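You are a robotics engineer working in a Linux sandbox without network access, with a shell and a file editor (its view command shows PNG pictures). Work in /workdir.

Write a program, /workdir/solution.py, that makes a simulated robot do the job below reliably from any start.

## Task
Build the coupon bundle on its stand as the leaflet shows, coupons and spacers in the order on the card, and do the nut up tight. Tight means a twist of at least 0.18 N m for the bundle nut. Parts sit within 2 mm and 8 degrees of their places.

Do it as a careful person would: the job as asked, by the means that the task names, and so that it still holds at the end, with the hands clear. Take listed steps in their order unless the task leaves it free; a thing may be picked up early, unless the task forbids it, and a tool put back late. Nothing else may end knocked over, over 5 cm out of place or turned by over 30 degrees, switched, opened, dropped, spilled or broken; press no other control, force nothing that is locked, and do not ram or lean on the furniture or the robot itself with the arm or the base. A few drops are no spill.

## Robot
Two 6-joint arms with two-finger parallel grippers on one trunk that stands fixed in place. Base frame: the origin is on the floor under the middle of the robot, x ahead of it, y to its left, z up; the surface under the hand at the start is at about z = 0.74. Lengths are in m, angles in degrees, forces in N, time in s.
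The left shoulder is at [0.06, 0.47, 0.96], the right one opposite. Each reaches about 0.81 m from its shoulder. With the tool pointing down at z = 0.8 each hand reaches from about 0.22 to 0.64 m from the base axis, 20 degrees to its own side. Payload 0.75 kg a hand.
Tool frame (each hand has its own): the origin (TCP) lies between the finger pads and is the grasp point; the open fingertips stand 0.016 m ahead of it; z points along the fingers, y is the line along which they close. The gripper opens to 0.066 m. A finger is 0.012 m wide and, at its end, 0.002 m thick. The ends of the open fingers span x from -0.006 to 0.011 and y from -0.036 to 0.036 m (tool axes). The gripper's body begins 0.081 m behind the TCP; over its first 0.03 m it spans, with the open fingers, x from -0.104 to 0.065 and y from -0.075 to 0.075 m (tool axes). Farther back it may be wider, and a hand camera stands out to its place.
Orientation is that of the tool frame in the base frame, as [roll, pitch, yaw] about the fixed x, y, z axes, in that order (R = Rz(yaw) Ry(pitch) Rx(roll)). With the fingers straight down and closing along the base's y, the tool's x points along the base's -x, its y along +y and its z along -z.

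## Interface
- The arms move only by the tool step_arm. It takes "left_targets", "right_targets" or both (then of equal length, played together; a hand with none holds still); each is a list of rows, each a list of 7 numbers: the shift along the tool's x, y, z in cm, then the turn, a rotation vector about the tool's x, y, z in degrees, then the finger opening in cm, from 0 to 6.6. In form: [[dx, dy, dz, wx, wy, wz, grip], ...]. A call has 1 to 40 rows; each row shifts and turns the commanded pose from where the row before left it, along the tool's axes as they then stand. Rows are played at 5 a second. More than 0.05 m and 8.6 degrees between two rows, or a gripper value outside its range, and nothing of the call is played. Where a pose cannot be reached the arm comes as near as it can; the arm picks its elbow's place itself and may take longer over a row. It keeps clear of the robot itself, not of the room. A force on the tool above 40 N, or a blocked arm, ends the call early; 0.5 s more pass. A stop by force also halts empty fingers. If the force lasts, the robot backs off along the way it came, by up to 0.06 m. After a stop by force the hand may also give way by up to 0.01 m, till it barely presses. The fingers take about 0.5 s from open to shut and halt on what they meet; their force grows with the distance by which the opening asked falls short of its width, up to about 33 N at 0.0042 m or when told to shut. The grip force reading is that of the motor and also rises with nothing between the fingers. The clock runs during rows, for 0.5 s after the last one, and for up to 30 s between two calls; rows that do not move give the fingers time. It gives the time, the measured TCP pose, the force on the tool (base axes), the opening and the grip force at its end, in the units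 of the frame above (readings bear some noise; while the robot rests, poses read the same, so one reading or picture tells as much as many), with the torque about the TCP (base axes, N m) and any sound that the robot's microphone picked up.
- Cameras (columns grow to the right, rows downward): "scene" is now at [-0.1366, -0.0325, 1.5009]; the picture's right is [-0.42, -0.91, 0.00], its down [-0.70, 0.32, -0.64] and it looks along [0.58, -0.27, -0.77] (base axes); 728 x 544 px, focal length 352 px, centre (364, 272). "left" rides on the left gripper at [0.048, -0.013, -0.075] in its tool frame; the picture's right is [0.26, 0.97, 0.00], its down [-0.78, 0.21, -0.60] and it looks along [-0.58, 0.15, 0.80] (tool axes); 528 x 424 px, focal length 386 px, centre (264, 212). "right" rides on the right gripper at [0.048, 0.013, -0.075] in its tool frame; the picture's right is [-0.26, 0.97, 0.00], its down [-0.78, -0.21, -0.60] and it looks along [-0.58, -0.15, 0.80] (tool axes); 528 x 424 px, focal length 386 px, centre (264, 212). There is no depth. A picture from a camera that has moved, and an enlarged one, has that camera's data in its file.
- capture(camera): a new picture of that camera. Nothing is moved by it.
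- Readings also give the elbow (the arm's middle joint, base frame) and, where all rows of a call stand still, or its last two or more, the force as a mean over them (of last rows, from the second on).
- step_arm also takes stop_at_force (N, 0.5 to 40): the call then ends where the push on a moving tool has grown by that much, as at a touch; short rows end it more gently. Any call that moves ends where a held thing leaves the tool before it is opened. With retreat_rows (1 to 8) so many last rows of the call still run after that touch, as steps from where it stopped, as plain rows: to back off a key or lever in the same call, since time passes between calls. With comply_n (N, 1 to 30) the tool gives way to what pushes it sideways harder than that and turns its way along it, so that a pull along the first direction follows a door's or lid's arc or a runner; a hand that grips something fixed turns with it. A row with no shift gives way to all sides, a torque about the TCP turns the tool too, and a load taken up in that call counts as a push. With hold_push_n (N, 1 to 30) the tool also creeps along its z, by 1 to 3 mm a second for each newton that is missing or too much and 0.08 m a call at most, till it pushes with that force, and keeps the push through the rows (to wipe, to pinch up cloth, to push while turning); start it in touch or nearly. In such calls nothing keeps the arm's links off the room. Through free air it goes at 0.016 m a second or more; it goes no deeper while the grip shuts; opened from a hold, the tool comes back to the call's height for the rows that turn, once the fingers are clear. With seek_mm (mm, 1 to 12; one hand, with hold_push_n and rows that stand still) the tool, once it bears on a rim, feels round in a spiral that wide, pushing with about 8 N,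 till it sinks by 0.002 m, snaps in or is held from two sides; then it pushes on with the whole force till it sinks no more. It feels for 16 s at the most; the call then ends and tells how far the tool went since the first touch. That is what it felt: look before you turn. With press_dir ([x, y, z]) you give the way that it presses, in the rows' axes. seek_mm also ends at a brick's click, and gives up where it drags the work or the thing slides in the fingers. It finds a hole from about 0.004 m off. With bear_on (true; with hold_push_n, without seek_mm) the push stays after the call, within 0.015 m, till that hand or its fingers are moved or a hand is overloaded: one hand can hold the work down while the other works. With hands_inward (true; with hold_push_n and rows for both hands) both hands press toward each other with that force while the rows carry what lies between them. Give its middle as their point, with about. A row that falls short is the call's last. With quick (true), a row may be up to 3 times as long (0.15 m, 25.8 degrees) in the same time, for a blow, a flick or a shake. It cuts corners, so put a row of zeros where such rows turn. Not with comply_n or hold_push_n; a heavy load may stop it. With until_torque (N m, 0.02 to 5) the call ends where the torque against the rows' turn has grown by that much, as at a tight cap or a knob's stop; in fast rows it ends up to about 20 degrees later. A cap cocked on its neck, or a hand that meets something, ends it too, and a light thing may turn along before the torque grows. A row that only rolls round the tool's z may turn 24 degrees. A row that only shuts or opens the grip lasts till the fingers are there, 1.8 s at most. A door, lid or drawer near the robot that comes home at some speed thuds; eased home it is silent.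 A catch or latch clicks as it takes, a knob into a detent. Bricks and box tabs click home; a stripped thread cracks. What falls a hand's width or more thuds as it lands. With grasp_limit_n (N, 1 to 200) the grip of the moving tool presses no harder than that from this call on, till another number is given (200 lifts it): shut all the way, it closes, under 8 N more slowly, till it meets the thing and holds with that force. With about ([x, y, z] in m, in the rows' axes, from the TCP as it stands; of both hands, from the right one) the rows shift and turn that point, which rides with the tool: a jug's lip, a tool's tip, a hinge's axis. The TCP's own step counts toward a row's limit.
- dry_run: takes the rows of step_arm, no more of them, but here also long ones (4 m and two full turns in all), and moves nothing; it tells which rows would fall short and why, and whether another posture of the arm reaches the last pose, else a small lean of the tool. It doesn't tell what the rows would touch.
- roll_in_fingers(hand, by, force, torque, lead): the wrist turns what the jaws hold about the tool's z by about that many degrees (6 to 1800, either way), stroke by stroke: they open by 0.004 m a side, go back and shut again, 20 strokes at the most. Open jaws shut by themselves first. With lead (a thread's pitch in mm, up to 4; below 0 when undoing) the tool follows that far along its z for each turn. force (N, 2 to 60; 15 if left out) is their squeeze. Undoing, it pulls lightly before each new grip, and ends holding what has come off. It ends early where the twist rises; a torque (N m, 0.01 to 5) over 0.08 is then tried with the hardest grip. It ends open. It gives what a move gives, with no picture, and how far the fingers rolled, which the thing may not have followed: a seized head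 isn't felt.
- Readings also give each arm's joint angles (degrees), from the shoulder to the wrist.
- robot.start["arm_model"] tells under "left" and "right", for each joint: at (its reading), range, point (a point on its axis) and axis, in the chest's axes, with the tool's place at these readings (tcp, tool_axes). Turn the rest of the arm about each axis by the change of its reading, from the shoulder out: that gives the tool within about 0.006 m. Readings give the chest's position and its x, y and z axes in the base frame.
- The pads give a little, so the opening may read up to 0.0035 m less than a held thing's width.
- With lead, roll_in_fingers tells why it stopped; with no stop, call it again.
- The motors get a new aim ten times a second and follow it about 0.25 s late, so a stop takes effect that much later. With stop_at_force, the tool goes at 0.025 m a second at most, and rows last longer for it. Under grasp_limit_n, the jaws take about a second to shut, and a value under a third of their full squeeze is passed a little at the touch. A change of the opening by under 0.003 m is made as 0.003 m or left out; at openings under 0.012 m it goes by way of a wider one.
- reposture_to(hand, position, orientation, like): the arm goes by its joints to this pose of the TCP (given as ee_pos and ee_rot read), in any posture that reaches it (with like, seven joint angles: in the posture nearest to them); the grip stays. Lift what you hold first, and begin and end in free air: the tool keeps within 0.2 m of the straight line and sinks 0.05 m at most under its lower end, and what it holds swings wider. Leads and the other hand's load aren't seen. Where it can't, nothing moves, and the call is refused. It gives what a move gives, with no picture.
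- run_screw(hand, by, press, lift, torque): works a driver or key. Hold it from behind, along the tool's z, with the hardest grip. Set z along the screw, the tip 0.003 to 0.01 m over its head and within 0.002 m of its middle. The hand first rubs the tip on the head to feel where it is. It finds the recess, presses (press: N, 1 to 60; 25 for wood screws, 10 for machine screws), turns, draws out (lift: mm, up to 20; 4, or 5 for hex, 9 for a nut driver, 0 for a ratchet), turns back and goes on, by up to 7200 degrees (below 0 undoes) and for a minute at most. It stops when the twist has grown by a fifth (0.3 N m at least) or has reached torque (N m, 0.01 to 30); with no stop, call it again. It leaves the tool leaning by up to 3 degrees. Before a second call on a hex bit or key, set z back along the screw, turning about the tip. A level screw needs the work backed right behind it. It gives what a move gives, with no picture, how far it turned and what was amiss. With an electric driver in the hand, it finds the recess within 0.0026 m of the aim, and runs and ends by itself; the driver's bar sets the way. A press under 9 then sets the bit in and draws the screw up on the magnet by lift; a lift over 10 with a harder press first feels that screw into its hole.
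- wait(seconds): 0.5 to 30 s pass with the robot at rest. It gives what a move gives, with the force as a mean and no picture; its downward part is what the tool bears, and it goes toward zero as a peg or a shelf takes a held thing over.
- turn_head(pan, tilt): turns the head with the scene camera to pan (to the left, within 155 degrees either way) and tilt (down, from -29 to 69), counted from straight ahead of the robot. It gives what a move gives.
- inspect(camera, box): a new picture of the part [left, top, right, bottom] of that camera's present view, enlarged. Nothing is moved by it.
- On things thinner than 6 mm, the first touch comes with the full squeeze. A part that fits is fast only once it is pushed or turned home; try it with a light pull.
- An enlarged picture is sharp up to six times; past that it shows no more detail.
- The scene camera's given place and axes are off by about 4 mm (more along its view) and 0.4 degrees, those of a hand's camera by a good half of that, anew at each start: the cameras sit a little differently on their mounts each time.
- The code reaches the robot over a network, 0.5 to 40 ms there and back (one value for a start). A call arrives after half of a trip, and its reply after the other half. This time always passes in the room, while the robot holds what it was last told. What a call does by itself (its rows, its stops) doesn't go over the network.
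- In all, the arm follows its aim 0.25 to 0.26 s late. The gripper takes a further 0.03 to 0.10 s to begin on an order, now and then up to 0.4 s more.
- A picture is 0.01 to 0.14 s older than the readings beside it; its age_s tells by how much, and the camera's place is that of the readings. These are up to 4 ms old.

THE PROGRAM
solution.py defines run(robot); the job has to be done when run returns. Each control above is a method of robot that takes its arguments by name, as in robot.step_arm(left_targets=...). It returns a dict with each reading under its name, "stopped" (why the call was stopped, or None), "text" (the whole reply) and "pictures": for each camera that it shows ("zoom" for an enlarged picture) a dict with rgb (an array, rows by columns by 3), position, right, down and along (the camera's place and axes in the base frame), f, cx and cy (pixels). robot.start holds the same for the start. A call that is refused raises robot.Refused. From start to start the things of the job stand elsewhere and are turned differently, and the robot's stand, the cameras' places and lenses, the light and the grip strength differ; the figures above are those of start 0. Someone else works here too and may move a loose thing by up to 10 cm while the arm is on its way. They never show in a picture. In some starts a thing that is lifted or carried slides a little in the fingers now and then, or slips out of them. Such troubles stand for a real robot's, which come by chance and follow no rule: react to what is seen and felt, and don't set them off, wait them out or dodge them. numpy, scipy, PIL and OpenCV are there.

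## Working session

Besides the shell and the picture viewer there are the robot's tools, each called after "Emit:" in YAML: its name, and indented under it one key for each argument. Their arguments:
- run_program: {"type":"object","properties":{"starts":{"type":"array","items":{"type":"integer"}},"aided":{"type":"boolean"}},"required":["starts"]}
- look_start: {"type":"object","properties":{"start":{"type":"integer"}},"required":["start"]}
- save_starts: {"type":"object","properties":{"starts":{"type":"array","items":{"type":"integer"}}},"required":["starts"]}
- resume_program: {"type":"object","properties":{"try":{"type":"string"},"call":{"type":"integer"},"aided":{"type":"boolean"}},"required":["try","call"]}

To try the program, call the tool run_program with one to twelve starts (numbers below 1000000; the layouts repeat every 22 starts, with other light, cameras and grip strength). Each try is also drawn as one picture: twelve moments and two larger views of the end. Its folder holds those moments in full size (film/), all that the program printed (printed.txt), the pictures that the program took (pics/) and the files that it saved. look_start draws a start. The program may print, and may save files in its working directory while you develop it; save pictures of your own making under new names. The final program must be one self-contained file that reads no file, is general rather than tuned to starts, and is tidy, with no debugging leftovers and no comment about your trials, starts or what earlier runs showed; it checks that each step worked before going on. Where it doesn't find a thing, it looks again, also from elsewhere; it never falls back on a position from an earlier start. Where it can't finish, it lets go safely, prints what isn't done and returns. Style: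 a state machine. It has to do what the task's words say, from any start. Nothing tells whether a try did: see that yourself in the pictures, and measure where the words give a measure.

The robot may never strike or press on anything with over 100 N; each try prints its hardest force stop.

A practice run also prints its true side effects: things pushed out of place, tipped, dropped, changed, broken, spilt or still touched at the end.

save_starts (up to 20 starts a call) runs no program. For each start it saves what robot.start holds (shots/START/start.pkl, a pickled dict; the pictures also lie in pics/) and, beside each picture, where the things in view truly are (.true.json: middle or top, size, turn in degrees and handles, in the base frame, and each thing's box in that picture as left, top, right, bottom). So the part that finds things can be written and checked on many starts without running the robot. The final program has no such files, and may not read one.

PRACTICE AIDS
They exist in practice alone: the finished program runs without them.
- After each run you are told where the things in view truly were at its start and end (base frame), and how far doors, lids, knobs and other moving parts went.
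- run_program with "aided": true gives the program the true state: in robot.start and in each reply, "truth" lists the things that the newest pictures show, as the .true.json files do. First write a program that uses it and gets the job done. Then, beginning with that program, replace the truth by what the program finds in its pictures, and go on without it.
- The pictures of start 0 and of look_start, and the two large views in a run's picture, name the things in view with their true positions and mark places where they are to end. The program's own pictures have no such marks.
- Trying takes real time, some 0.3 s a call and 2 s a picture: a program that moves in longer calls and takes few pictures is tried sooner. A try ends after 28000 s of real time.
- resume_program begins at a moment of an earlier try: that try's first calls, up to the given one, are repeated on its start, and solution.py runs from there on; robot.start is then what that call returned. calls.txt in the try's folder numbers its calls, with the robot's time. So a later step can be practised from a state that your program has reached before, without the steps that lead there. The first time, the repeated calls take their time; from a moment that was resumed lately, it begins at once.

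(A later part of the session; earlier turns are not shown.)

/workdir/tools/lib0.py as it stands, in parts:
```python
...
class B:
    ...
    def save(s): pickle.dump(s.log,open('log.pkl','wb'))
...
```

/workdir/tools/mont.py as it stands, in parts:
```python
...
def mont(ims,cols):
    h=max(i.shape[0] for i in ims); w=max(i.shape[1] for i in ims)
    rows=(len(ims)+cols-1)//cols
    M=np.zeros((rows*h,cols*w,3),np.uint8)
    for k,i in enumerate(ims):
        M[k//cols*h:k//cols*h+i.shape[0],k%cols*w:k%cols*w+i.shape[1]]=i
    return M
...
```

View /workdir/view/a.png

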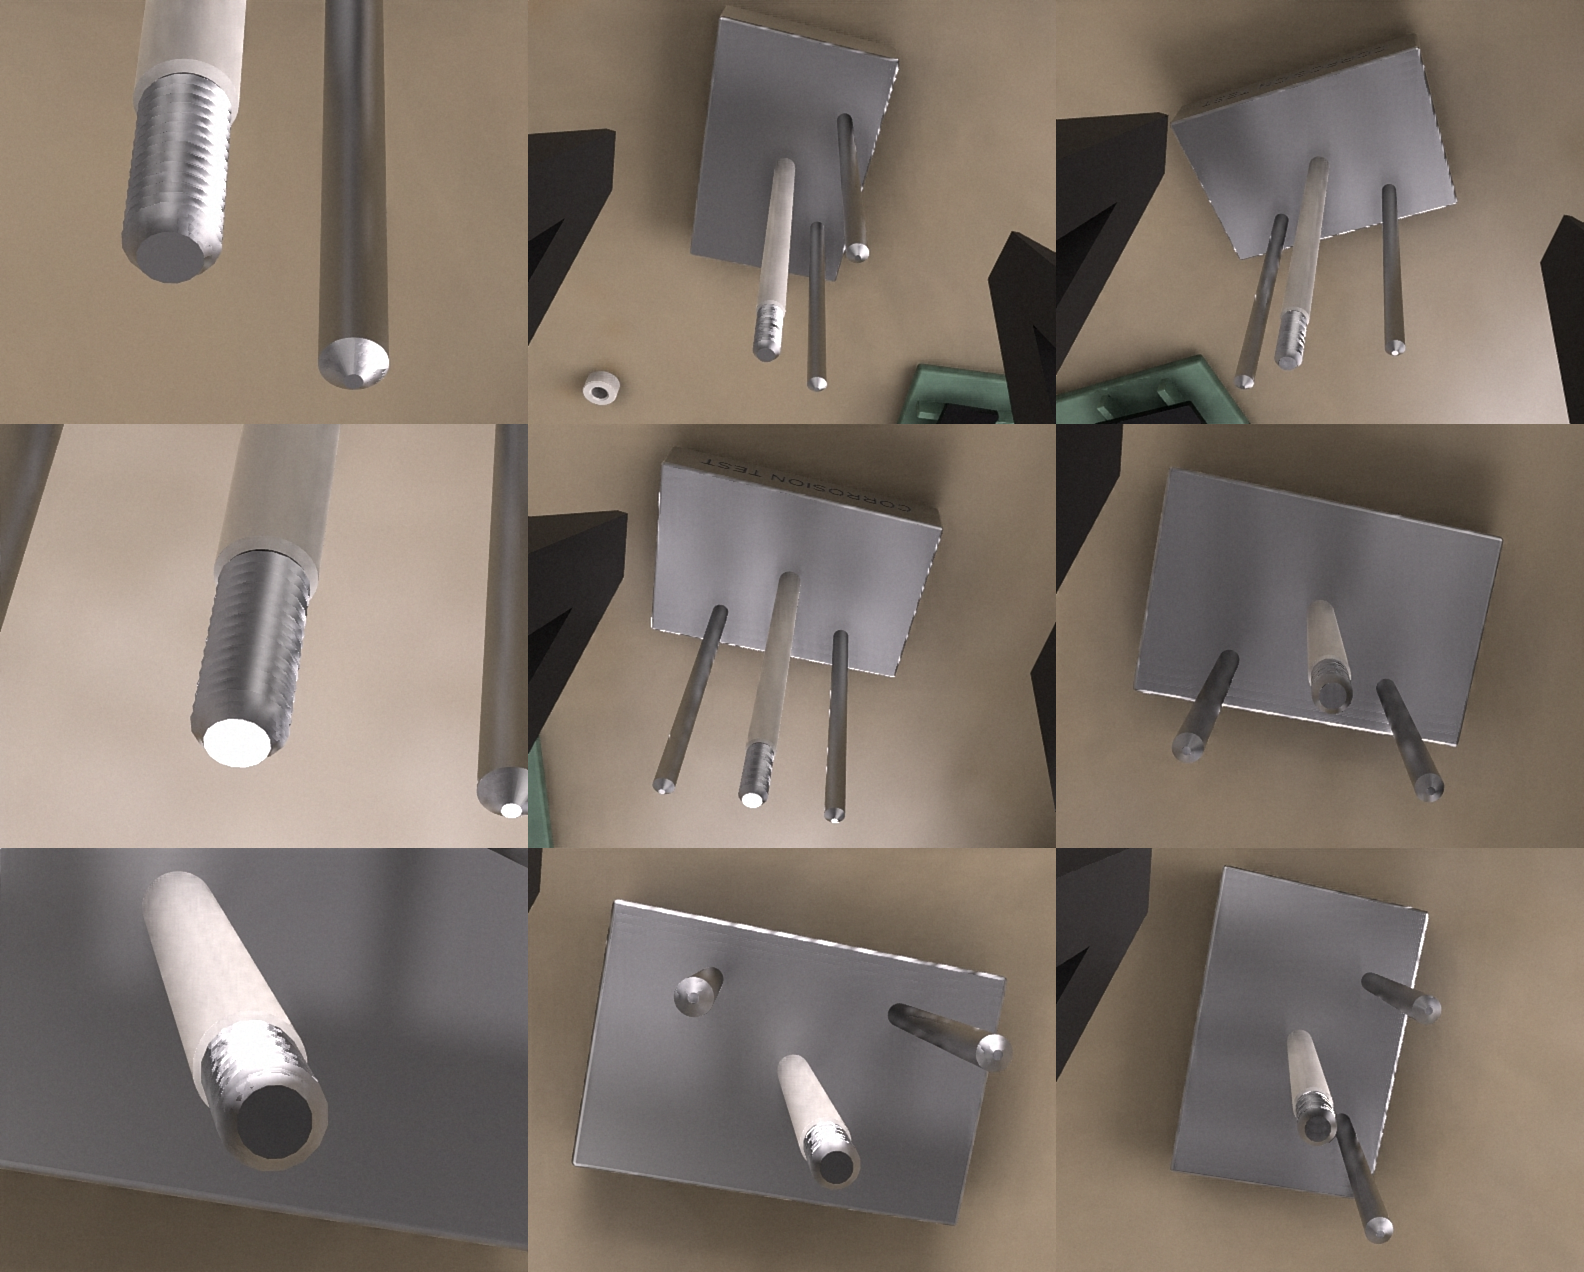

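View /workdir/view/b.png

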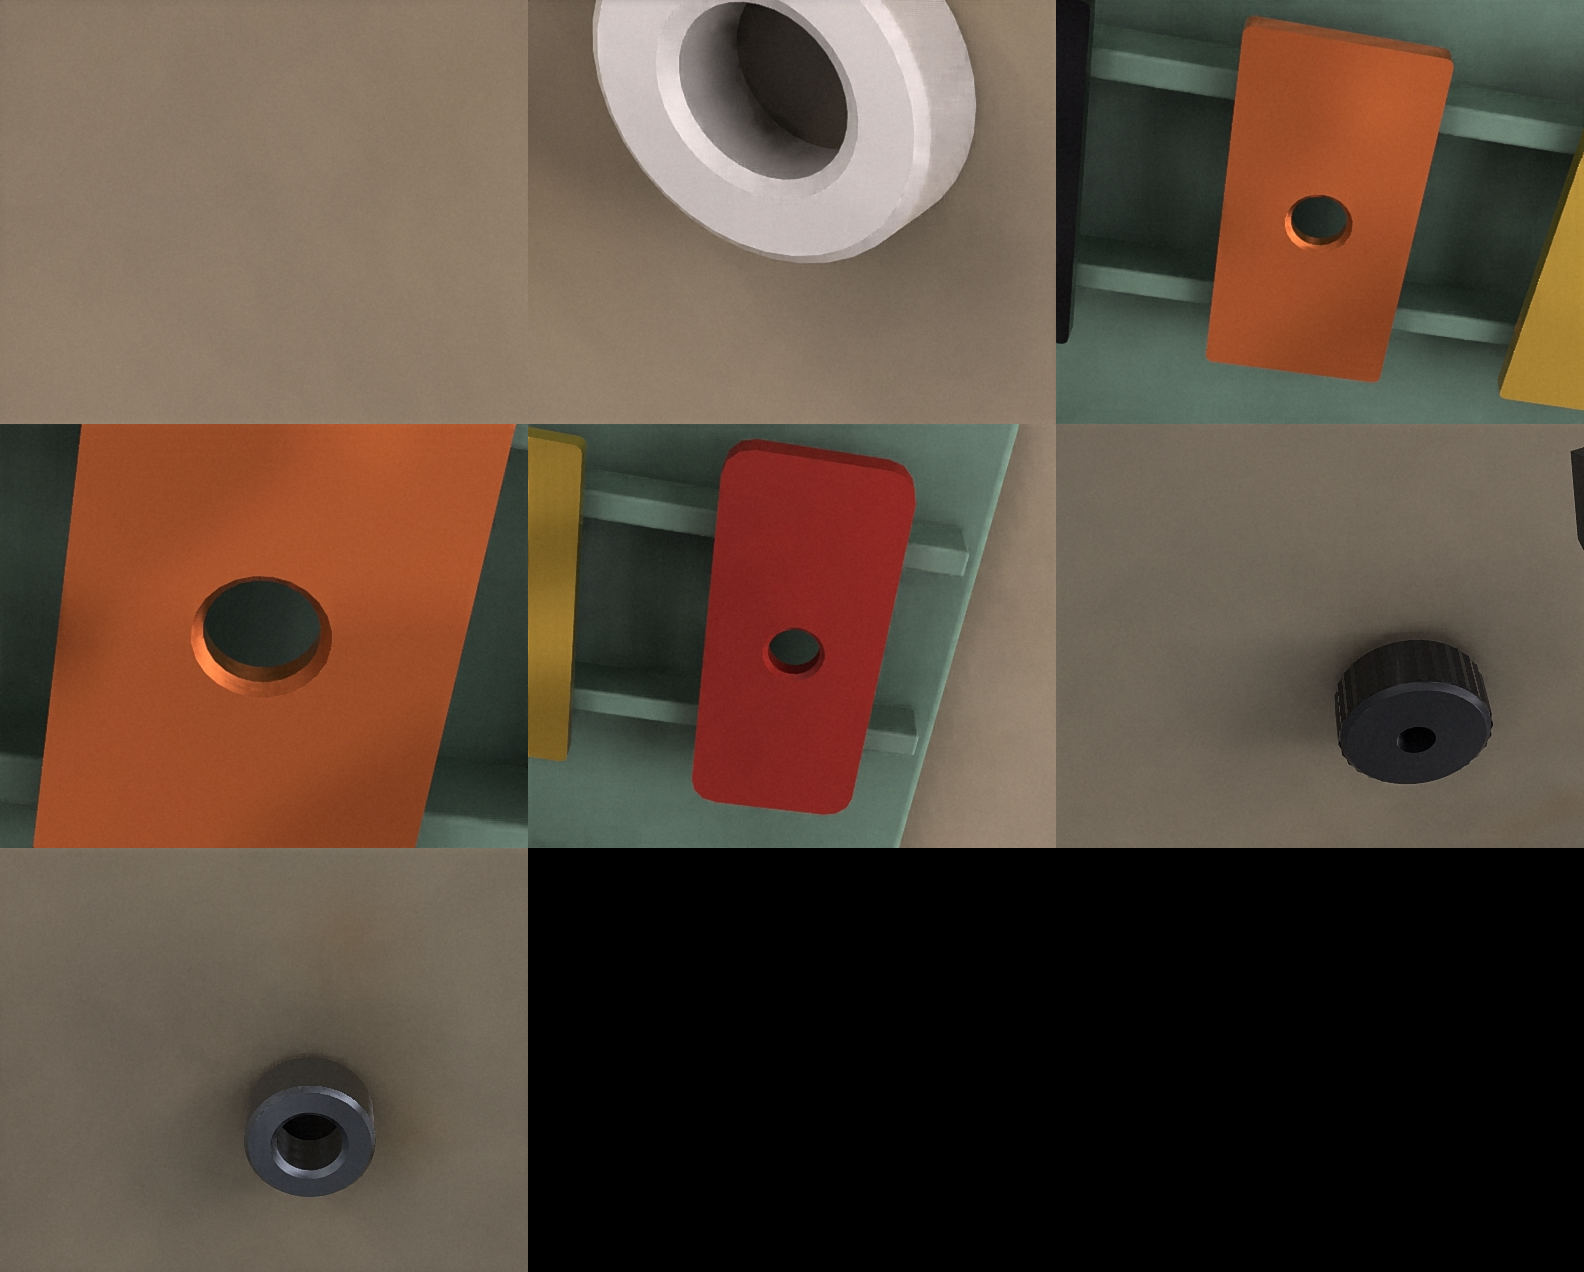

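```bash
mkdir -p /workdir/src; cd /workdir; cat > tools/fit0.py <<'E'
import numpy as np,cv2,json
from PIL import Image
from scipy.spatial.transform import Rotation as Rot
from scipy.optimize import least_squares
np.set_printoptions(suppress=True,linewidth=200,precision=4)
def load(path):
    d=json.load(open(path[:-4]+'.json')); d={k:(np.array(v) if isinstance(v,list) else v) for k,v in d.items()}
    d['rgb']=np.array(Image.open(path).convert('RGB')); return d
class View:
    def __init__(s,pic):
        s.rgb=pic['rgb']; s.f=pic['f']; s.c=np.array([pic['cx'],pic['cy']])-0.5
        U,_,V=np.linalg.svd(np.array([pic['right'],pic['down'],pic['along']]).T); s.R=U@V; s.p=np.array(pic['position'])
        s.L=cv2.GaussianBlur(np.log(s.rgb.astype(np.float32)+12),(0,0),0.7)
    def px(s,P):
        d=(P-s.p)@s.R; return s.c+s.f*d[...,:2]/d[...,2:]
def seg(a,b,n):
    a=np.array(a,float);b=np.array(b,float); t=(np.arange(n)+0.5)[:,None]/n
    return a+t*(b-a),np.tile((b-a)/np.linalg.norm(b-a),(n,1))
def circ(x,y,z,r,n):
    a=(np.arange(n)+0.5)*2*np.pi/n
    return np.c_[x+r*np.cos(a),y+r*np.sin(a),np.full(n,z)],np.c_[-np.sin(a),np.cos(a),0*a]
def flanks(x,y,r,z0,z1,eye,n):
    d=eye[:2]-[x,y]; a=np.arctan2(d[1],d[0]); w=np.arccos(min(1,r/np.linalg.norm(d)))
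    return [seg([x+r*np.cos(a+k*w),y+r*np.sin(a+k*w),z0],[x+r*np.cos(a+k*w),y+r*np.sin(a+k*w),z1],n) for k in(-1,1)]
def behind_cyl(P,eye,x,y,r,z0,z1):
    d=eye-P; o=P[:,:2]-[x,y]; a=(d[:,:2]**2).sum(1)+1e-12; b=(o*d[:,:2]).sum(1); c=(o**2).sum(1)-r*r
    disc=b*b-a*c; s=np.sqrt(np.maximum(disc,0)); ta,tb=(z0-P[:,2])/d[:,2],(z1-P[:,2])/d[:,2]
    lo=np.maximum.reduce([(-b-s)/a,np.minimum(ta,tb),0*a]); hi=np.minimum.reduce([(-b+s)/a,np.maximum(ta,tb),0*a+1])
    return (disc>0)&(hi>lo)
def match(v,U,N,r):
    k=np.arange(-r-1,r+1.01,0.5); T=np.c_[-N[:,1],N[:,0]]
    prof=0
    for t in(-2,-1,0,1,2):
        X=(U+t*T)[:,None]+k[None,:,None]*N[:,None]
        prof=prof+cv2.remap(v.L,X[...,0].astype(np.float32),X[...,1].astype(np.float32),cv2.INTER_LINEAR,borderMode=cv2.BORDER_REPLICATE)/5
    g=np.linalg.norm(prof[:,2:]-prof[:,:-2],axis=2); k=k[1:-1]
    pk=(g[:,1:-1]>=g[:,2:])&(g[:,1:-1]>g[:,:-2])
    sc=np.where(pk,g[:,1:-1]/(g[:,1:-1]+0.06),0)*np.exp(-0.5*(k[1:-1]/r)**2)
    i=sc.argmax(1)+1; j=np.arange(len(U)); a,b,c=g[j,i-1],g[j,i],g[j,i+1]
    off=k[i]+0.25*(a-c)/np.minimum(a-2*b+c,-1e-9)
    return off,np.where(sc.max(1)>0,b*b/(b*b+0.04**2),0)
def observe(v,R,t,P,T,ok,r):
    W=P@R.T+t; U=v.px(W); D=v.px(W+1e-4*T@R.T)-U; N=np.c_[-D[:,1],D[:,0]]; N/=np.linalg.norm(N,axis=1)[:,None]+1e-12
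    H,Wd=v.L.shape[:2]; ok=ok&(U>3).all(1)&(U[:,0]<Wd-4)&(U[:,1]<H-4)
    off,w=match(v,np.clip(U,-50,900),N,r)
    return U+off[:,None]*N,N,w*ok
def draw(v,U,w,scale=1):
    im=cv2.resize(v.rgb,None,fx=scale,fy=scale,interpolation=cv2.INTER_CUBIC).copy()
    for u,k in zip(U,w):
        if k>0: cv2.circle(im,tuple(np.round(((u+0.5)*scale-0.5)*16).astype(int)),14,(0,255,0) if k>0.5 else (255,0,0),-1,cv2.LINE_AA,4)
    return im
def bundle(views,poses,model,g,free,radii=(10,6,4,3,2,1.5),group=None):
    """poses[group[i]] is (R,t) of the thing for view i."""
    group=group or list(range(len(views))); poses=list(poses); g=dict(g)
    for n,r in enumerate(radii):
        obs=[]
        for v,k in zip(views,group):
            R,t=poses[k]; eye=R.T@(v.p-t); P,T,ok=model(g,eye); obs.append((eye,)+observe(v,R,t,P,T,ok,r))
        fr=free if n>0 else []
        def res(x):
            gg=dict(g); 
            for i,k in enumerate(fr): gg[k]=g[k]+x[6*len(poses)+i]*1e-3
            o=[]
            for v,k,(eye,X,N,w) in zip(views,group,obs):
                R,t=poses[k]; R=Rot.from_rotvec(x[6*k:6*k+3]*0.01).as_matrix()@R; t=t+x[6*k+3:6*k+6]*1e-3
                P=model(gg,eye,False)[0]; o.append((((v.px(P@R.T+t)-X)*N).sum(1)*w)[w>0])
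            return np.concatenate(o+[x*0.02])
        s=least_squares(res,np.zeros(6*len(poses)+len(fr)),loss='cauchy',f_scale=max(0.4,r/4),max_nfev=12); x=s.x
        poses=[(Rot.from_rotvec(x[6*k:6*k+3]*0.01).as_matrix()@R,t+x[6*k+3:6*k+6]*1e-3) for k,(R,t) in enumerate(poses)]
        for i,k in enumerate(fr): g[k]+=x[6*len(poses)+i]*1e-3
        print(r,'med',np.median(np.abs(s.fun)).round(3),{k:round(g[k]*1000,2) for k in fr})
    ims=[]
    for v,k,o in zip(views,group,obs):
        R,t=poses[k]; ims.append(draw(v,v.px(model(g,R.T@(v.p-t))[0]@R.T+t),o[3]))
    return poses,g,ims
def pnp(v,P,U,R,t):
    def res(x): return (v.px(np.array(P)@(Rot.from_rotvec(x[:3]).as_matrix()@R).T+t+x[3:])-U).ravel()
    x=least_squares(res,np.zeros(6)).x; return Rot.from_rotvec(x[:3]).as_matrix()@R,t+x[3:]
def rz(a): return Rot.from_euler('z',a,degrees=True).as_matrix()
E
cat > tools/cal_stand.py <<'E'
import sys; sys.path.insert(0,'/workdir/tools')
from fit0 import *; from mont import mont
D='/workdir/runs/010_start5/pics/'
g=dict(a=0.042,b=0.028,h=0.016,rx=0.020,ry=0.0155,rr=0.00225,rz=0.110,rt=0.1125,rf=0.0007,sr=0.0035,sz=0.100,tr=0.003,tz=0.115,tf=0.002,top=0.116,sy=0.0,sx=0.0)
def model(g,eye,vis=True):
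    a,b,h=g['a'],g['b'],g['h']; C=[(-a,-b),(a,-b),(a,b),(-a,b)]
    E=[seg([*C[i],h],[*C[(i+1)%4],h],30) for i in range(4)]
    for s in(-1,1):
        x,y=s*g['rx'],g['ry']
        E+=flanks(x,y,g['rr'],h+0.003,g['rz'],eye,30)+[circ(x,y,g['rz'],g['rr'],12),circ(x,y,g['rt'],g['rf'],8),circ(x,y,h,g['rr'],8)]
    x,y=g['sx'],g['sy']
    E+=flanks(x,y,g['sr'],h+0.003,g['sz'],eye,30)+flanks(x,y,g['tr'],g['sz']+0.002,g['tz'],eye,10)
    E+=[circ(x,y,g['top'],g['tf'],16),circ(x,y,g['tz'],g['tr'],16),circ(x,y,g['sz'],g['sr'],16),circ(x,y,h,g['sr'],12)]
    P=np.vstack([e[0] for e in E]);T=np.vstack([e[1] for e in E])
    if not vis: return P,T,None
    e=0.00015
    hid=behind_cyl(P,eye,x,y,g['sr']-e,h-0.001,g['sz']-e)|behind_cyl(P,eye,x,y,g['tr']-e,0.05,g['tz']-e)|behind_cyl(P,eye,x,y,g['tf']-e,0.05,g['top']-e)
    for s in(-1,1): hid|=behind_cyl(P,eye,s*g['rx'],g['ry'],g['rr']-e,h-0.001,g['rz']-e)
    return P,T,~hid
# hand-picked corners: (-,-),(+,-),(+,+),(-,+), stud tip, rod -, rod +
pts={'008':[(721-528,17),(692-528,252),(836-528,279),(899-528,59),(768-528,353),(858-528,254),(817-528,385)],
'012':[(1417-1056,47),(1173-1056,124),(1241-1056,259),(1456-1056,203),(1288-1056,363),(1395-1056,352),(1244-1056,384)],
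'018':[(941-528,529-424),(663-528,463-424),(652-528,627-424),(894-528,675-424),(752-528,800-424),(835-528,820-424),(662-528,791-424)],
'022':[(1502-1056,540-424),(1169-1056,470-424),(1137-1056,690-424),(1456-1056,744-424),(1332-1056,694-424),(1432-1056,788-424),(1187-1056,747-424)],
'028':[(573-528,1163-848),(957-528,1223-848),(1005-528,980-848),(615-528,900-848),(836-528,1167-848),(693-528,997-848),(996-528,1053-848)],
'033':[(1224-1056,868-848),(1172-1056,1169-848),(1372-1056,1198-848),(1428-1056,913-848),(1318-1056,1127-848),(1430-1056,1007-848),(1379-1056,1230-848)]}
def key(g): return np.array([[-g['a'],-g['b'],g['h']],[g['a'],-g['b'],g['h']],[g['a'],g['b'],g['h']],[-g['a'],g['b'],g['h']],[g['sx'],g['sy'],g['top']],[-g['rx'],g['ry'],g['rt']],[g['rx'],g['ry'],g['rt']]])
views=[View(load(D+k+'_zoom.png')) for k in pts]; U=[np.array(u,float) for u in pts.values()]
poses=[pnp(v,key(g),u,rz(3),np.array([0.33,0.11,0.74])) for v,u in zip(views,U)]
fr=['h','rx','ry','rt','sy','sx']
def res(x):
    gg=dict(g); gg.update({k:g[k]+x[36+i] for i,k in enumerate(fr)})
    return np.concatenate([(v.px(key(gg)@(Rot.from_rotvec(x[6*k:6*k+3]).as_matrix()@R).T+t+x[6*k+3:6*k+6])-u).ravel() for k,(v,u,(R,t)) in enumerate(zip(views,U,poses))])
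s=least_squares(res,np.zeros(42)); x=s.x; print(np.abs(s.fun).mean())
g.update({k:g[k]+x[36+i] for i,k in enumerate(fr)}); g['rz']=g['rt']-0.002; print(g)
poses=[(Rot.from_rotvec(x[6*k:6*k+3]).as_matrix()@R,t+x[6*k+3:6*k+6]) for k,(R,t) in enumerate(poses)]
views+=[View(load(D+k+'_zoom.png')) for k in('007','017','027')]
poses,g,ims=bundle(views,poses,model,g,[k for k in g if k not in('a','top')],radii=(5,8,6,4,3,2,1.5,1.5),group=[0,1,2,3,4,5,0,2,4])
for R,t in poses: print(np.degrees(Rot.from_matrix(R).as_rotvec()),R@[0,0,0.116]+t)
Image.fromarray(mont(ims,3)).save('/workdir/view/a.png')
E
time python3 tools/cal_stand.py
```

```text
0.6644295760898116
{'a': 0.042, 'b': 0.028, 'h': np.float64(0.014854395186588524), 'rx': np.float64(0.020247061372217143), 'ry': np.float64(0.014397587444943467), 'rr': 0.00225, 'rz': np.float64(0.09977667575786912), 'rt': np.float64(0.10177667575786913), 'rf': 0.0007, 'sr': 0.0035, 'sz': 0.1, 'tr': 0.003, 'tz': 0.115, 'tf': 0.002, 'top': 0.116, 'sy': np.float64(-0.0016615331679465375), 'sx': np.float64(0.00011258505552172148)}
5 med 0.776 {}
8 med 0.309 {'b': np.float64(28.13), 'h': np.float64(15.99), 'rx': np.float64(20.16), 'ry': np.float64(15.66), 'rr': np.float64(2.48), 'rz': np.float64(100.09), 'rt': np.float64(102.13), 'rf': np.float64(0.65), 'sr': np.float64(3.46), 'sz': np.float64(100.28), 'tr': np.float64(3.01), 'tz': np.float64(114.52), 'tf': np.float64(2.0), 'sy': np.float64(-0.14), 'sx': np.float64(-0.03)}
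6 med 0.23 {'b': np.float64(28.15), 'h': np.float64(16.41), 'rx': np.float64(20.23), 'ry': np.float64(15.84), 'rr': np.float64(2.52), 'rz': np.float64(100.26), 'rt': np.float64(102.17), 'rf': np.float64(0.7), 'sr': np.float64(3.47), 'sz': np.float64(100.28), 'tr': np.float64(3.03), 'tz': np.float64(114.46), 'tf': np.float64(2.01), 'sy': np.float64(-0.03), 'sx': np.float64(-0.02)}
4 med 0.207 {'b': np.float64(28.17), 'h': np.float64(16.36), 'rx': np.float64(20.24), 'ry': np.float64(15.86), 'rr': np.float64(2.52), 'rz': np.float64(100.25), 'rt': np.float64(102.15), 'rf': np.float64(0.7), 'sr': np.float64(3.48), 'sz': np.float64(100.24), 'tr': np.float64(3.04), 'tz': np.float64(114.46), 'tf': np.float64(2.01), 'sy': np.float64(-0.03), 'sx': np.float64(-0.02)}
3 med 0.188 {'b': np.float64(28.18), 'h': np.float64(16.32), 'rx': np.float64(20.24), 'ry': np.float64(15.86), 'rr': np.float64(2.53), 'rz': np.float64(100.24), 'rt': np.float64(102.14), 'rf': np.float64(0.7), 'sr': np.float64(3.48), 'sz': np.float64(100.23), 'tr': np.float64(3.04), 'tz': np.float64(114.45), 'tf': np.float64(2.01), 'sy': np.float64(-0.03), 'sx': np.float64(-0.01)}
2 med 0.178 {'b': np.float64(28.2), 'h': np.float64(16.22), 'rx': np.float64(20.25), 'ry': np.float64(15.87), 'rr': np.float64(2.53), 'rz': np.float64(100.23), 'rt': np.float64(102.12), 'rf': np.float64(0.69), 'sr': np.float64(3.48), 'sz': np.float64(100.22), 'tr': np.float64(3.04), 'tz': np.float64(114.43), 'tf': np.float64(2.0), 'sy': np.float64(-0.03), 'sx': np.float64(-0.01)}
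1.5 med 0.165 {'b': np.float64(28.23), 'h': np.float64(16.11), 'rx': np.float64(20.27), 'ry': np.float64(15.9), 'rr': np.float64(2.53), 'rz': np.float64(100.22), 'rt': np.float64(102.1), 'rf': np.float64(0.69), 'sr': np.float64(3.48), 'sz': np.float64(100.21), 'tr': np.float64(3.05), 'tz': np.float64(114.43), 'tf': np.float64(2.0), 'sy': np.float64(-0.01), 'sx': np.float64(-0.01)}
1.5 med 0.161 {'b': np.float64(28.24), 'h': np.float64(16.07), 'rx': np.float64(20.27), 'ry': np.float64(15.9), 'rr': np.float64(2.53), 'rz': np.float64(100.21), 'rt': np.float64(102.1), 'rf': np.float64(0.69), 'sr': np.float64(3.48), 'sz': np.float64(100.21), 'tr': np.float64(3.05), 'tz': np.float64(114.42), 'tf': np.float64(2.0), 'sy': np.float64(-0.01), 'sx': np.float64(-0.01)}
[0.33   0.9247 1.3285] [0.3334 0.1108 0.8501]
[0.389  0.8923 1.1939] [0.3347 0.1146 0.8504]
[0.4855 0.9398 1.1912] [0.3334 0.1166 0.8505]
[ 0.036  -0.1458  1.4306] [0.3333 0.1124 0.8496]
[0.4826 2.2254 1.6955] [0.3277 0.113  0.8504]
[-1.1647  1.1453  1.3201] [0.3307 0.1092 0.8516]
real	0m17.915s
user	0m21.989s
sys	0m0.289s
```

View /workdir/view/a.png

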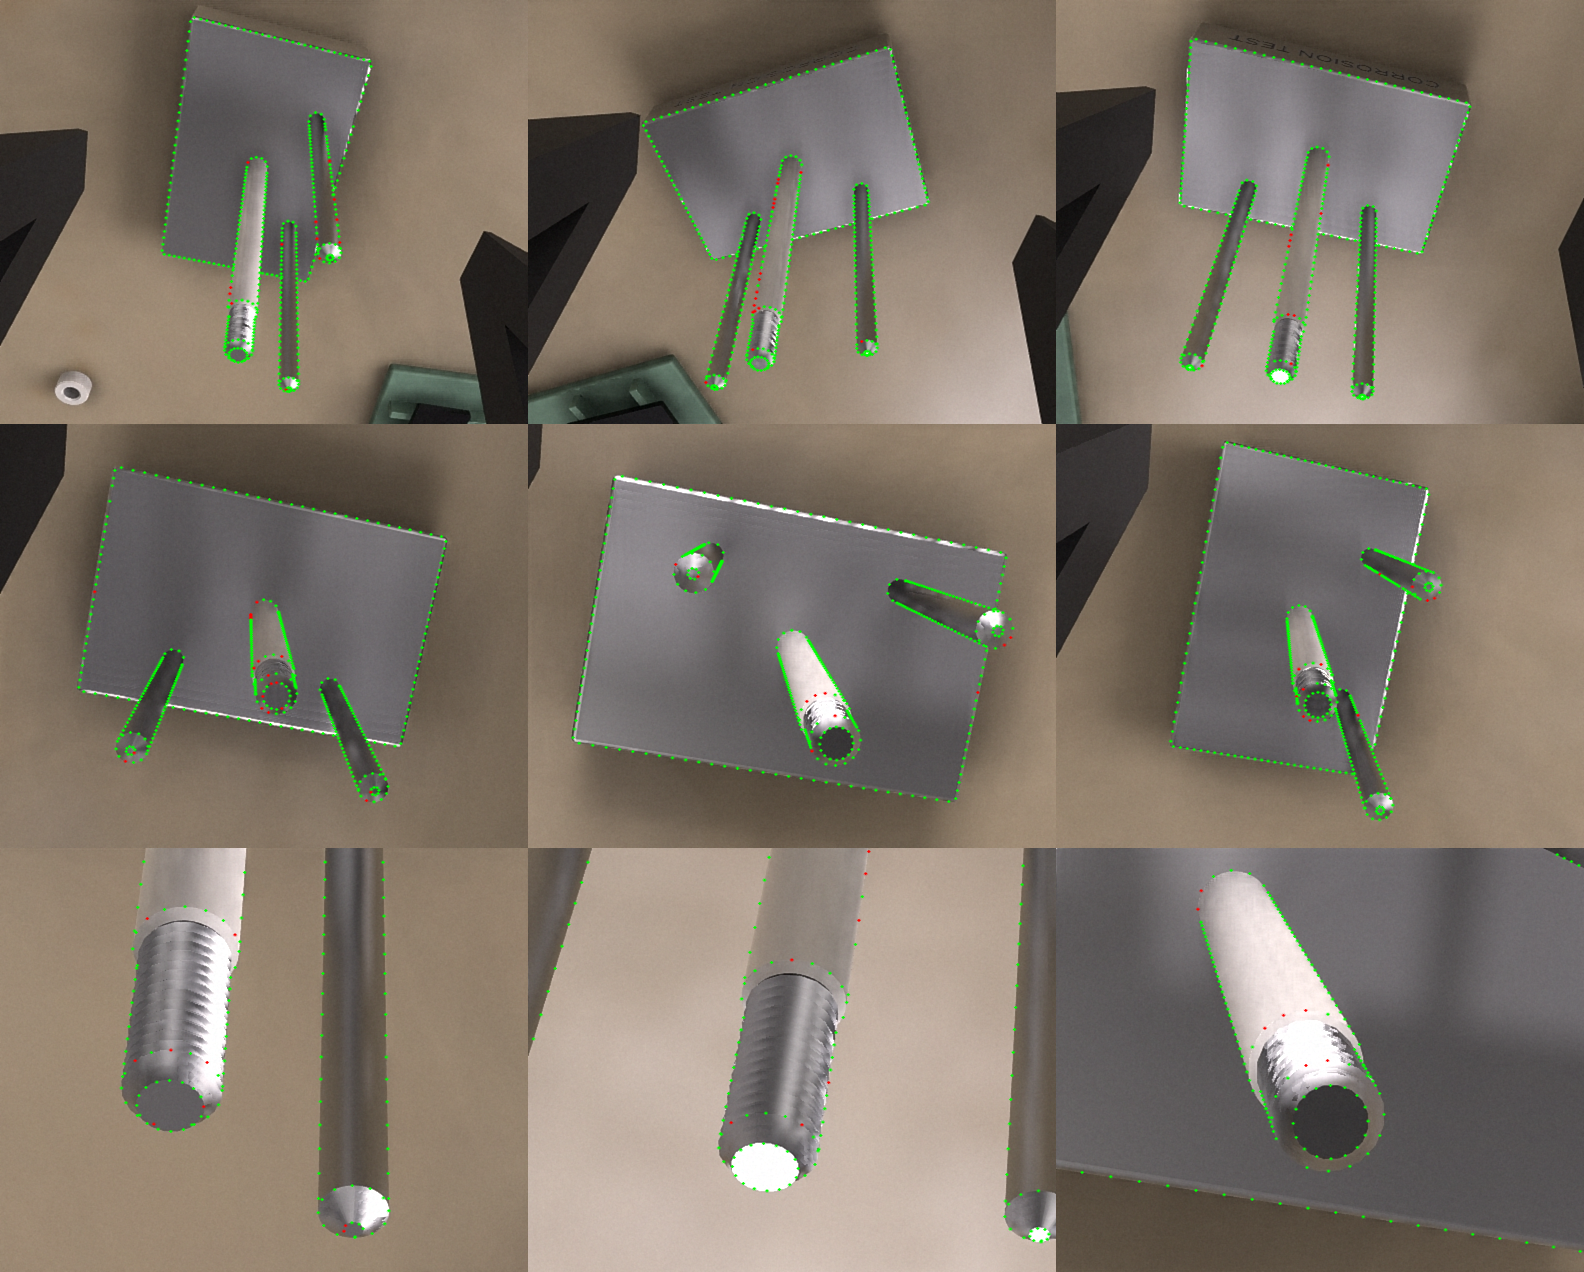

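```bash
cd /workdir; ls; ls tools runs; cat tools/lib0.py; cat tools/e5.py
```

```text
pics
runs
shots
solution.py
src
start0
tools
view
runs:
002_start1
004_start0
005_start5
006_start5
007_start5
008_start0
008_start1
008_start5
009_start5
010_start5

tools:
cal_stand.py
camerr.py
e1.py
e2.py
e3.py
e4.py
e5.py
fit0.py
layouts.py
lib0.py
m.py
mont.py
plot.py
tab.py
import numpy as np, json, pickle, time
from scipy.spatial.transform import Rotation as Rot
def Rof(r): return Rot.from_euler('xyz',r,degrees=True).as_matrix()
def rv(v): return Rot.from_rotvec(np.radians(v)).as_matrix()
DOWN=Rof([180,0,180])
def rows_to(p0,R0,p1,R1,grip,step=0.04,ang=8):
    w=Rot.from_matrix(R0.T@R1).as_rotvec()
    n=int(max(1,np.ceil(np.linalg.norm(p1-p0)/step),np.ceil(np.degrees(np.linalg.norm(w))/ang)))
    out=[];R=R0
    for i in range(n):
        d=R.T@(p1-p0)/n*100
        out.append([*d,*np.degrees(w/n),grip]); R=R@Rot.from_rotvec(w/n).as_matrix()
    return [[float(x) for x in r] for r in out]
def proj(pic,P):
    d=np.asarray(P)-pic['position']
    z=d@pic['along']
    return pic['cx']+pic['f']*(d@pic['right'])/z, pic['cy']+pic['f']*(d@pic['down'])/z
class B:
    def __init__(s,robot):
        s.r=robot; s.last=robot.start; s.log=[]; s.n=0
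        s.cmd={h:(np.array(s.last[h+'_ee_pos']),Rof(s.last[h+'_ee_rot'])) for h in('left','right')}
        s.g={'left':6.6,'right':6.6}
    def call(s,name,tag='',**kw):
        r=getattr(s.r,name)(**kw); s.n+=1
        if 'left_ee_pos' in r: s.last=r
        s.log.append(dict(n=s.n,name=name,tag=tag,kw=kw,reply={k:v for k,v in r.items() if k!='pictures'},state={k:v for k,v in s.last.items() if k!='pictures'},pics={c:{k:v for k,v in p.items() if k!='rgb'} for c,p in r.get('pictures',{}).items()},cmd=dict(s.cmd)))
        return r
    def pose(s,h): return np.array(s.last[h+'_ee_pos']),Rof(s.last[h+'_ee_rot'])
    def move(s,h,p,R=None,g=None,step=0.04,ang=8,hold=0,**kw):
        p=np.array(p,float); R=s.cmd[h][1] if R is None else R
        if g is not None: s.g[h]=g
        rows=rows_to(*s.cmd[h],p,R,s.g[h],step,ang)+[[0,0,0,0,0,0,s.g[h]]]*hold
        s.cmd[h]=(p,R)
        r=s.call('step_arm',**{h+'_targets':rows},**kw)
        q,Q=s.pose(h)
        print(s.n,h,'t',r['time'],'cmd',np.round(p,4),'err mm',np.round((q-p)*1000,1),'deg',np.round(np.degrees(Rot.from_matrix(Q@R.T).as_rotvec()),1),'F',r[h+'_contact_force'],'w',r[h+'_gripper_width'],r[h+'_grasp_force'],r['stopped'] or '')
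        return r
    def cap(s,c,tag=''): return s.call('capture',tag,camera=c)['pictures'][c]
    def zoom(s,c,box,tag=''): return s.call('inspect',tag,camera=c,box=[int(b) for b in box])['pictures']['zoom']
    def save(s): pickle.dump(s.log,open('log.pkl','wb'))
class Kin:
    def __init__(s,m,chest=(0,0,0.96)):
        k=[0,1,3,4,5,6]
        s.at=np.radians(np.array(m['at'])[k]); s.rng=np.radians(np.array(m['range'])[k])
        s.pt=np.array(m['point'])[k]+chest; a=np.array(m['axis'])[k]; s.ax=a/np.linalg.norm(a,axis=1)[:,None]
        s.tcp=np.array(m['tcp'])+chest
        U,_,V=np.linalg.svd(np.array(m['tool_axes']).T); s.R=U@V
    def fk(s,q):
        R=np.eye(3); t=np.zeros(3); A=[];P=[]
        for i in range(6):
            A.append(R@s.ax[i]); P.append(R@s.pt[i]+t)
            Q=Rot.from_rotvec(s.ax[i]*(q[i]-s.at[i])).as_matrix()
            t=t+R@(s.pt[i]-Q@s.pt[i]); R=R@Q
        p=R@s.tcp+t; A=np.array(A)
        return p,R@s.R,np.vstack([np.cross(A,p-np.array(P)).T,A.T])
    def ik(s,p,R,q):
        q=np.array(q,float)
        for _ in range(30):
            p1,R1,J=s.fk(q); e=np.r_[p-p1,Rot.from_matrix(R@R1.T).as_rotvec()]
            if np.abs(e).max()<1e-7: break
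            d=np.linalg.solve(J.T@J+1e-6*np.eye(6),J.T@e); q+=d*min(1,0.3/np.abs(d).max())
        return q
def qread(r,h): return np.radians(np.array(r[h+'_joint angles'])[[0,1,3,4,5,6]])
np.set_printoptions(suppress=True,linewidth=200,precision=3)
def eul(R): return [float(x) for x in Rot.from_matrix(R).as_euler('xyz',degrees=True)]
def repost(b,h,p,R):
    p=np.array(p,float)
    r=b.call('reposture_to',hand=h,position=p.tolist(),orientation=eul(R)); b.cmd[h]=(p,R)
    print('repost',r['time'],b.pose(h)[0]-p,r[h+'_joint angles'],r['stopped'])
def box_at(pic,P,half):
    u,v=proj(pic,P); H,W=pic['rgb'].shape[:2]; hw=half*W/H
    u=np.clip(u,hw,W-hw); v=np.clip(v,half,H-half)
    return [u-hw,v-half,u+hw,v+half]
def truebox(r,name,k=0):
    return [t for t in r['truth'] if t['name']==name and 'box' in t][k]['box']
def run(robot):
    b=B(robot); h='left'
    b.move('right',[0.25,-0.4,1.0],DOWN)
    S=np.array([0.33,0.11,0.856])
    def look(tag,P,R,off,Z,h='left'):
        p=np.array(P)+off
        b.move(h,p,R,hold=2)
        r=b.call('capture',tag,camera=h)
        for u,v,half in Z:
            hw=half*528/424
            b.zoom(h,[u-hw,v-half,u+hw,v+half],tag)
    repost(b,h,[0.30,0.11,0.98],DOWN)
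    for yaw,lean,off,Z in ((0,0,[-0.04,0,0.03],[(245,225,36),(245,145,130)]),(60,0,[-0.02,-0.035,0.03],[(230,155,130)]),(90,0,[0,-0.05,0.03],[(212,240,36),(230,165,120)]),(90,-28,[0,-0.02,0.04],[(220,200,90)]),(-90,-28,[0,0.02,0.04],[(245,225,36),(230,195,80)]),(0,-28,[-0.02,0,0.04],[(220,205,105)])):
        R=rv([0,0,yaw])@DOWN@rv([0,-lean,0])
        b.move(h,S+[0,0,0.08],R)
        look('stand',S,R,off,Z)
    b.move(h,S+[0,0,0.08],DOWN)
    b.move(h,[0.493,0.112,0.93],DOWN)
    look('brass',[0.493,0.112,0.744],DOWN,[-0.015,0,0.05],[(165,239,36),(75,36,36)])
    b.move(h,[0.493,0.112,0.9],DOWN)
    look('rack',[0.441,0.266,0.756],DOWN,[-0.02,0,0.06],[(243,172,75),(243,176,36)])
    look('rack',[0.431,0.354,0.756],DOWN,[-0.02,0,0.06],[(244,170,80)])
    b.move(h,[0.3,0.3,1.0],DOWN)
    h='right'
    R=rv([0,0,23])@rv([0,-15,0])@DOWN
    repost(b,h,[0.55,-0.27,0.9],R)
    N=np.array([0.629,-0.233,0.754])
    look('nut',N,R,[-0.045,-0.02,0.05],[(270,170,90)],h)
    look('steel',[0.523,-0.335,0.748],DOWN,[-0.02,0,0.05],[(270,170,70)],h)
    b.save()
```

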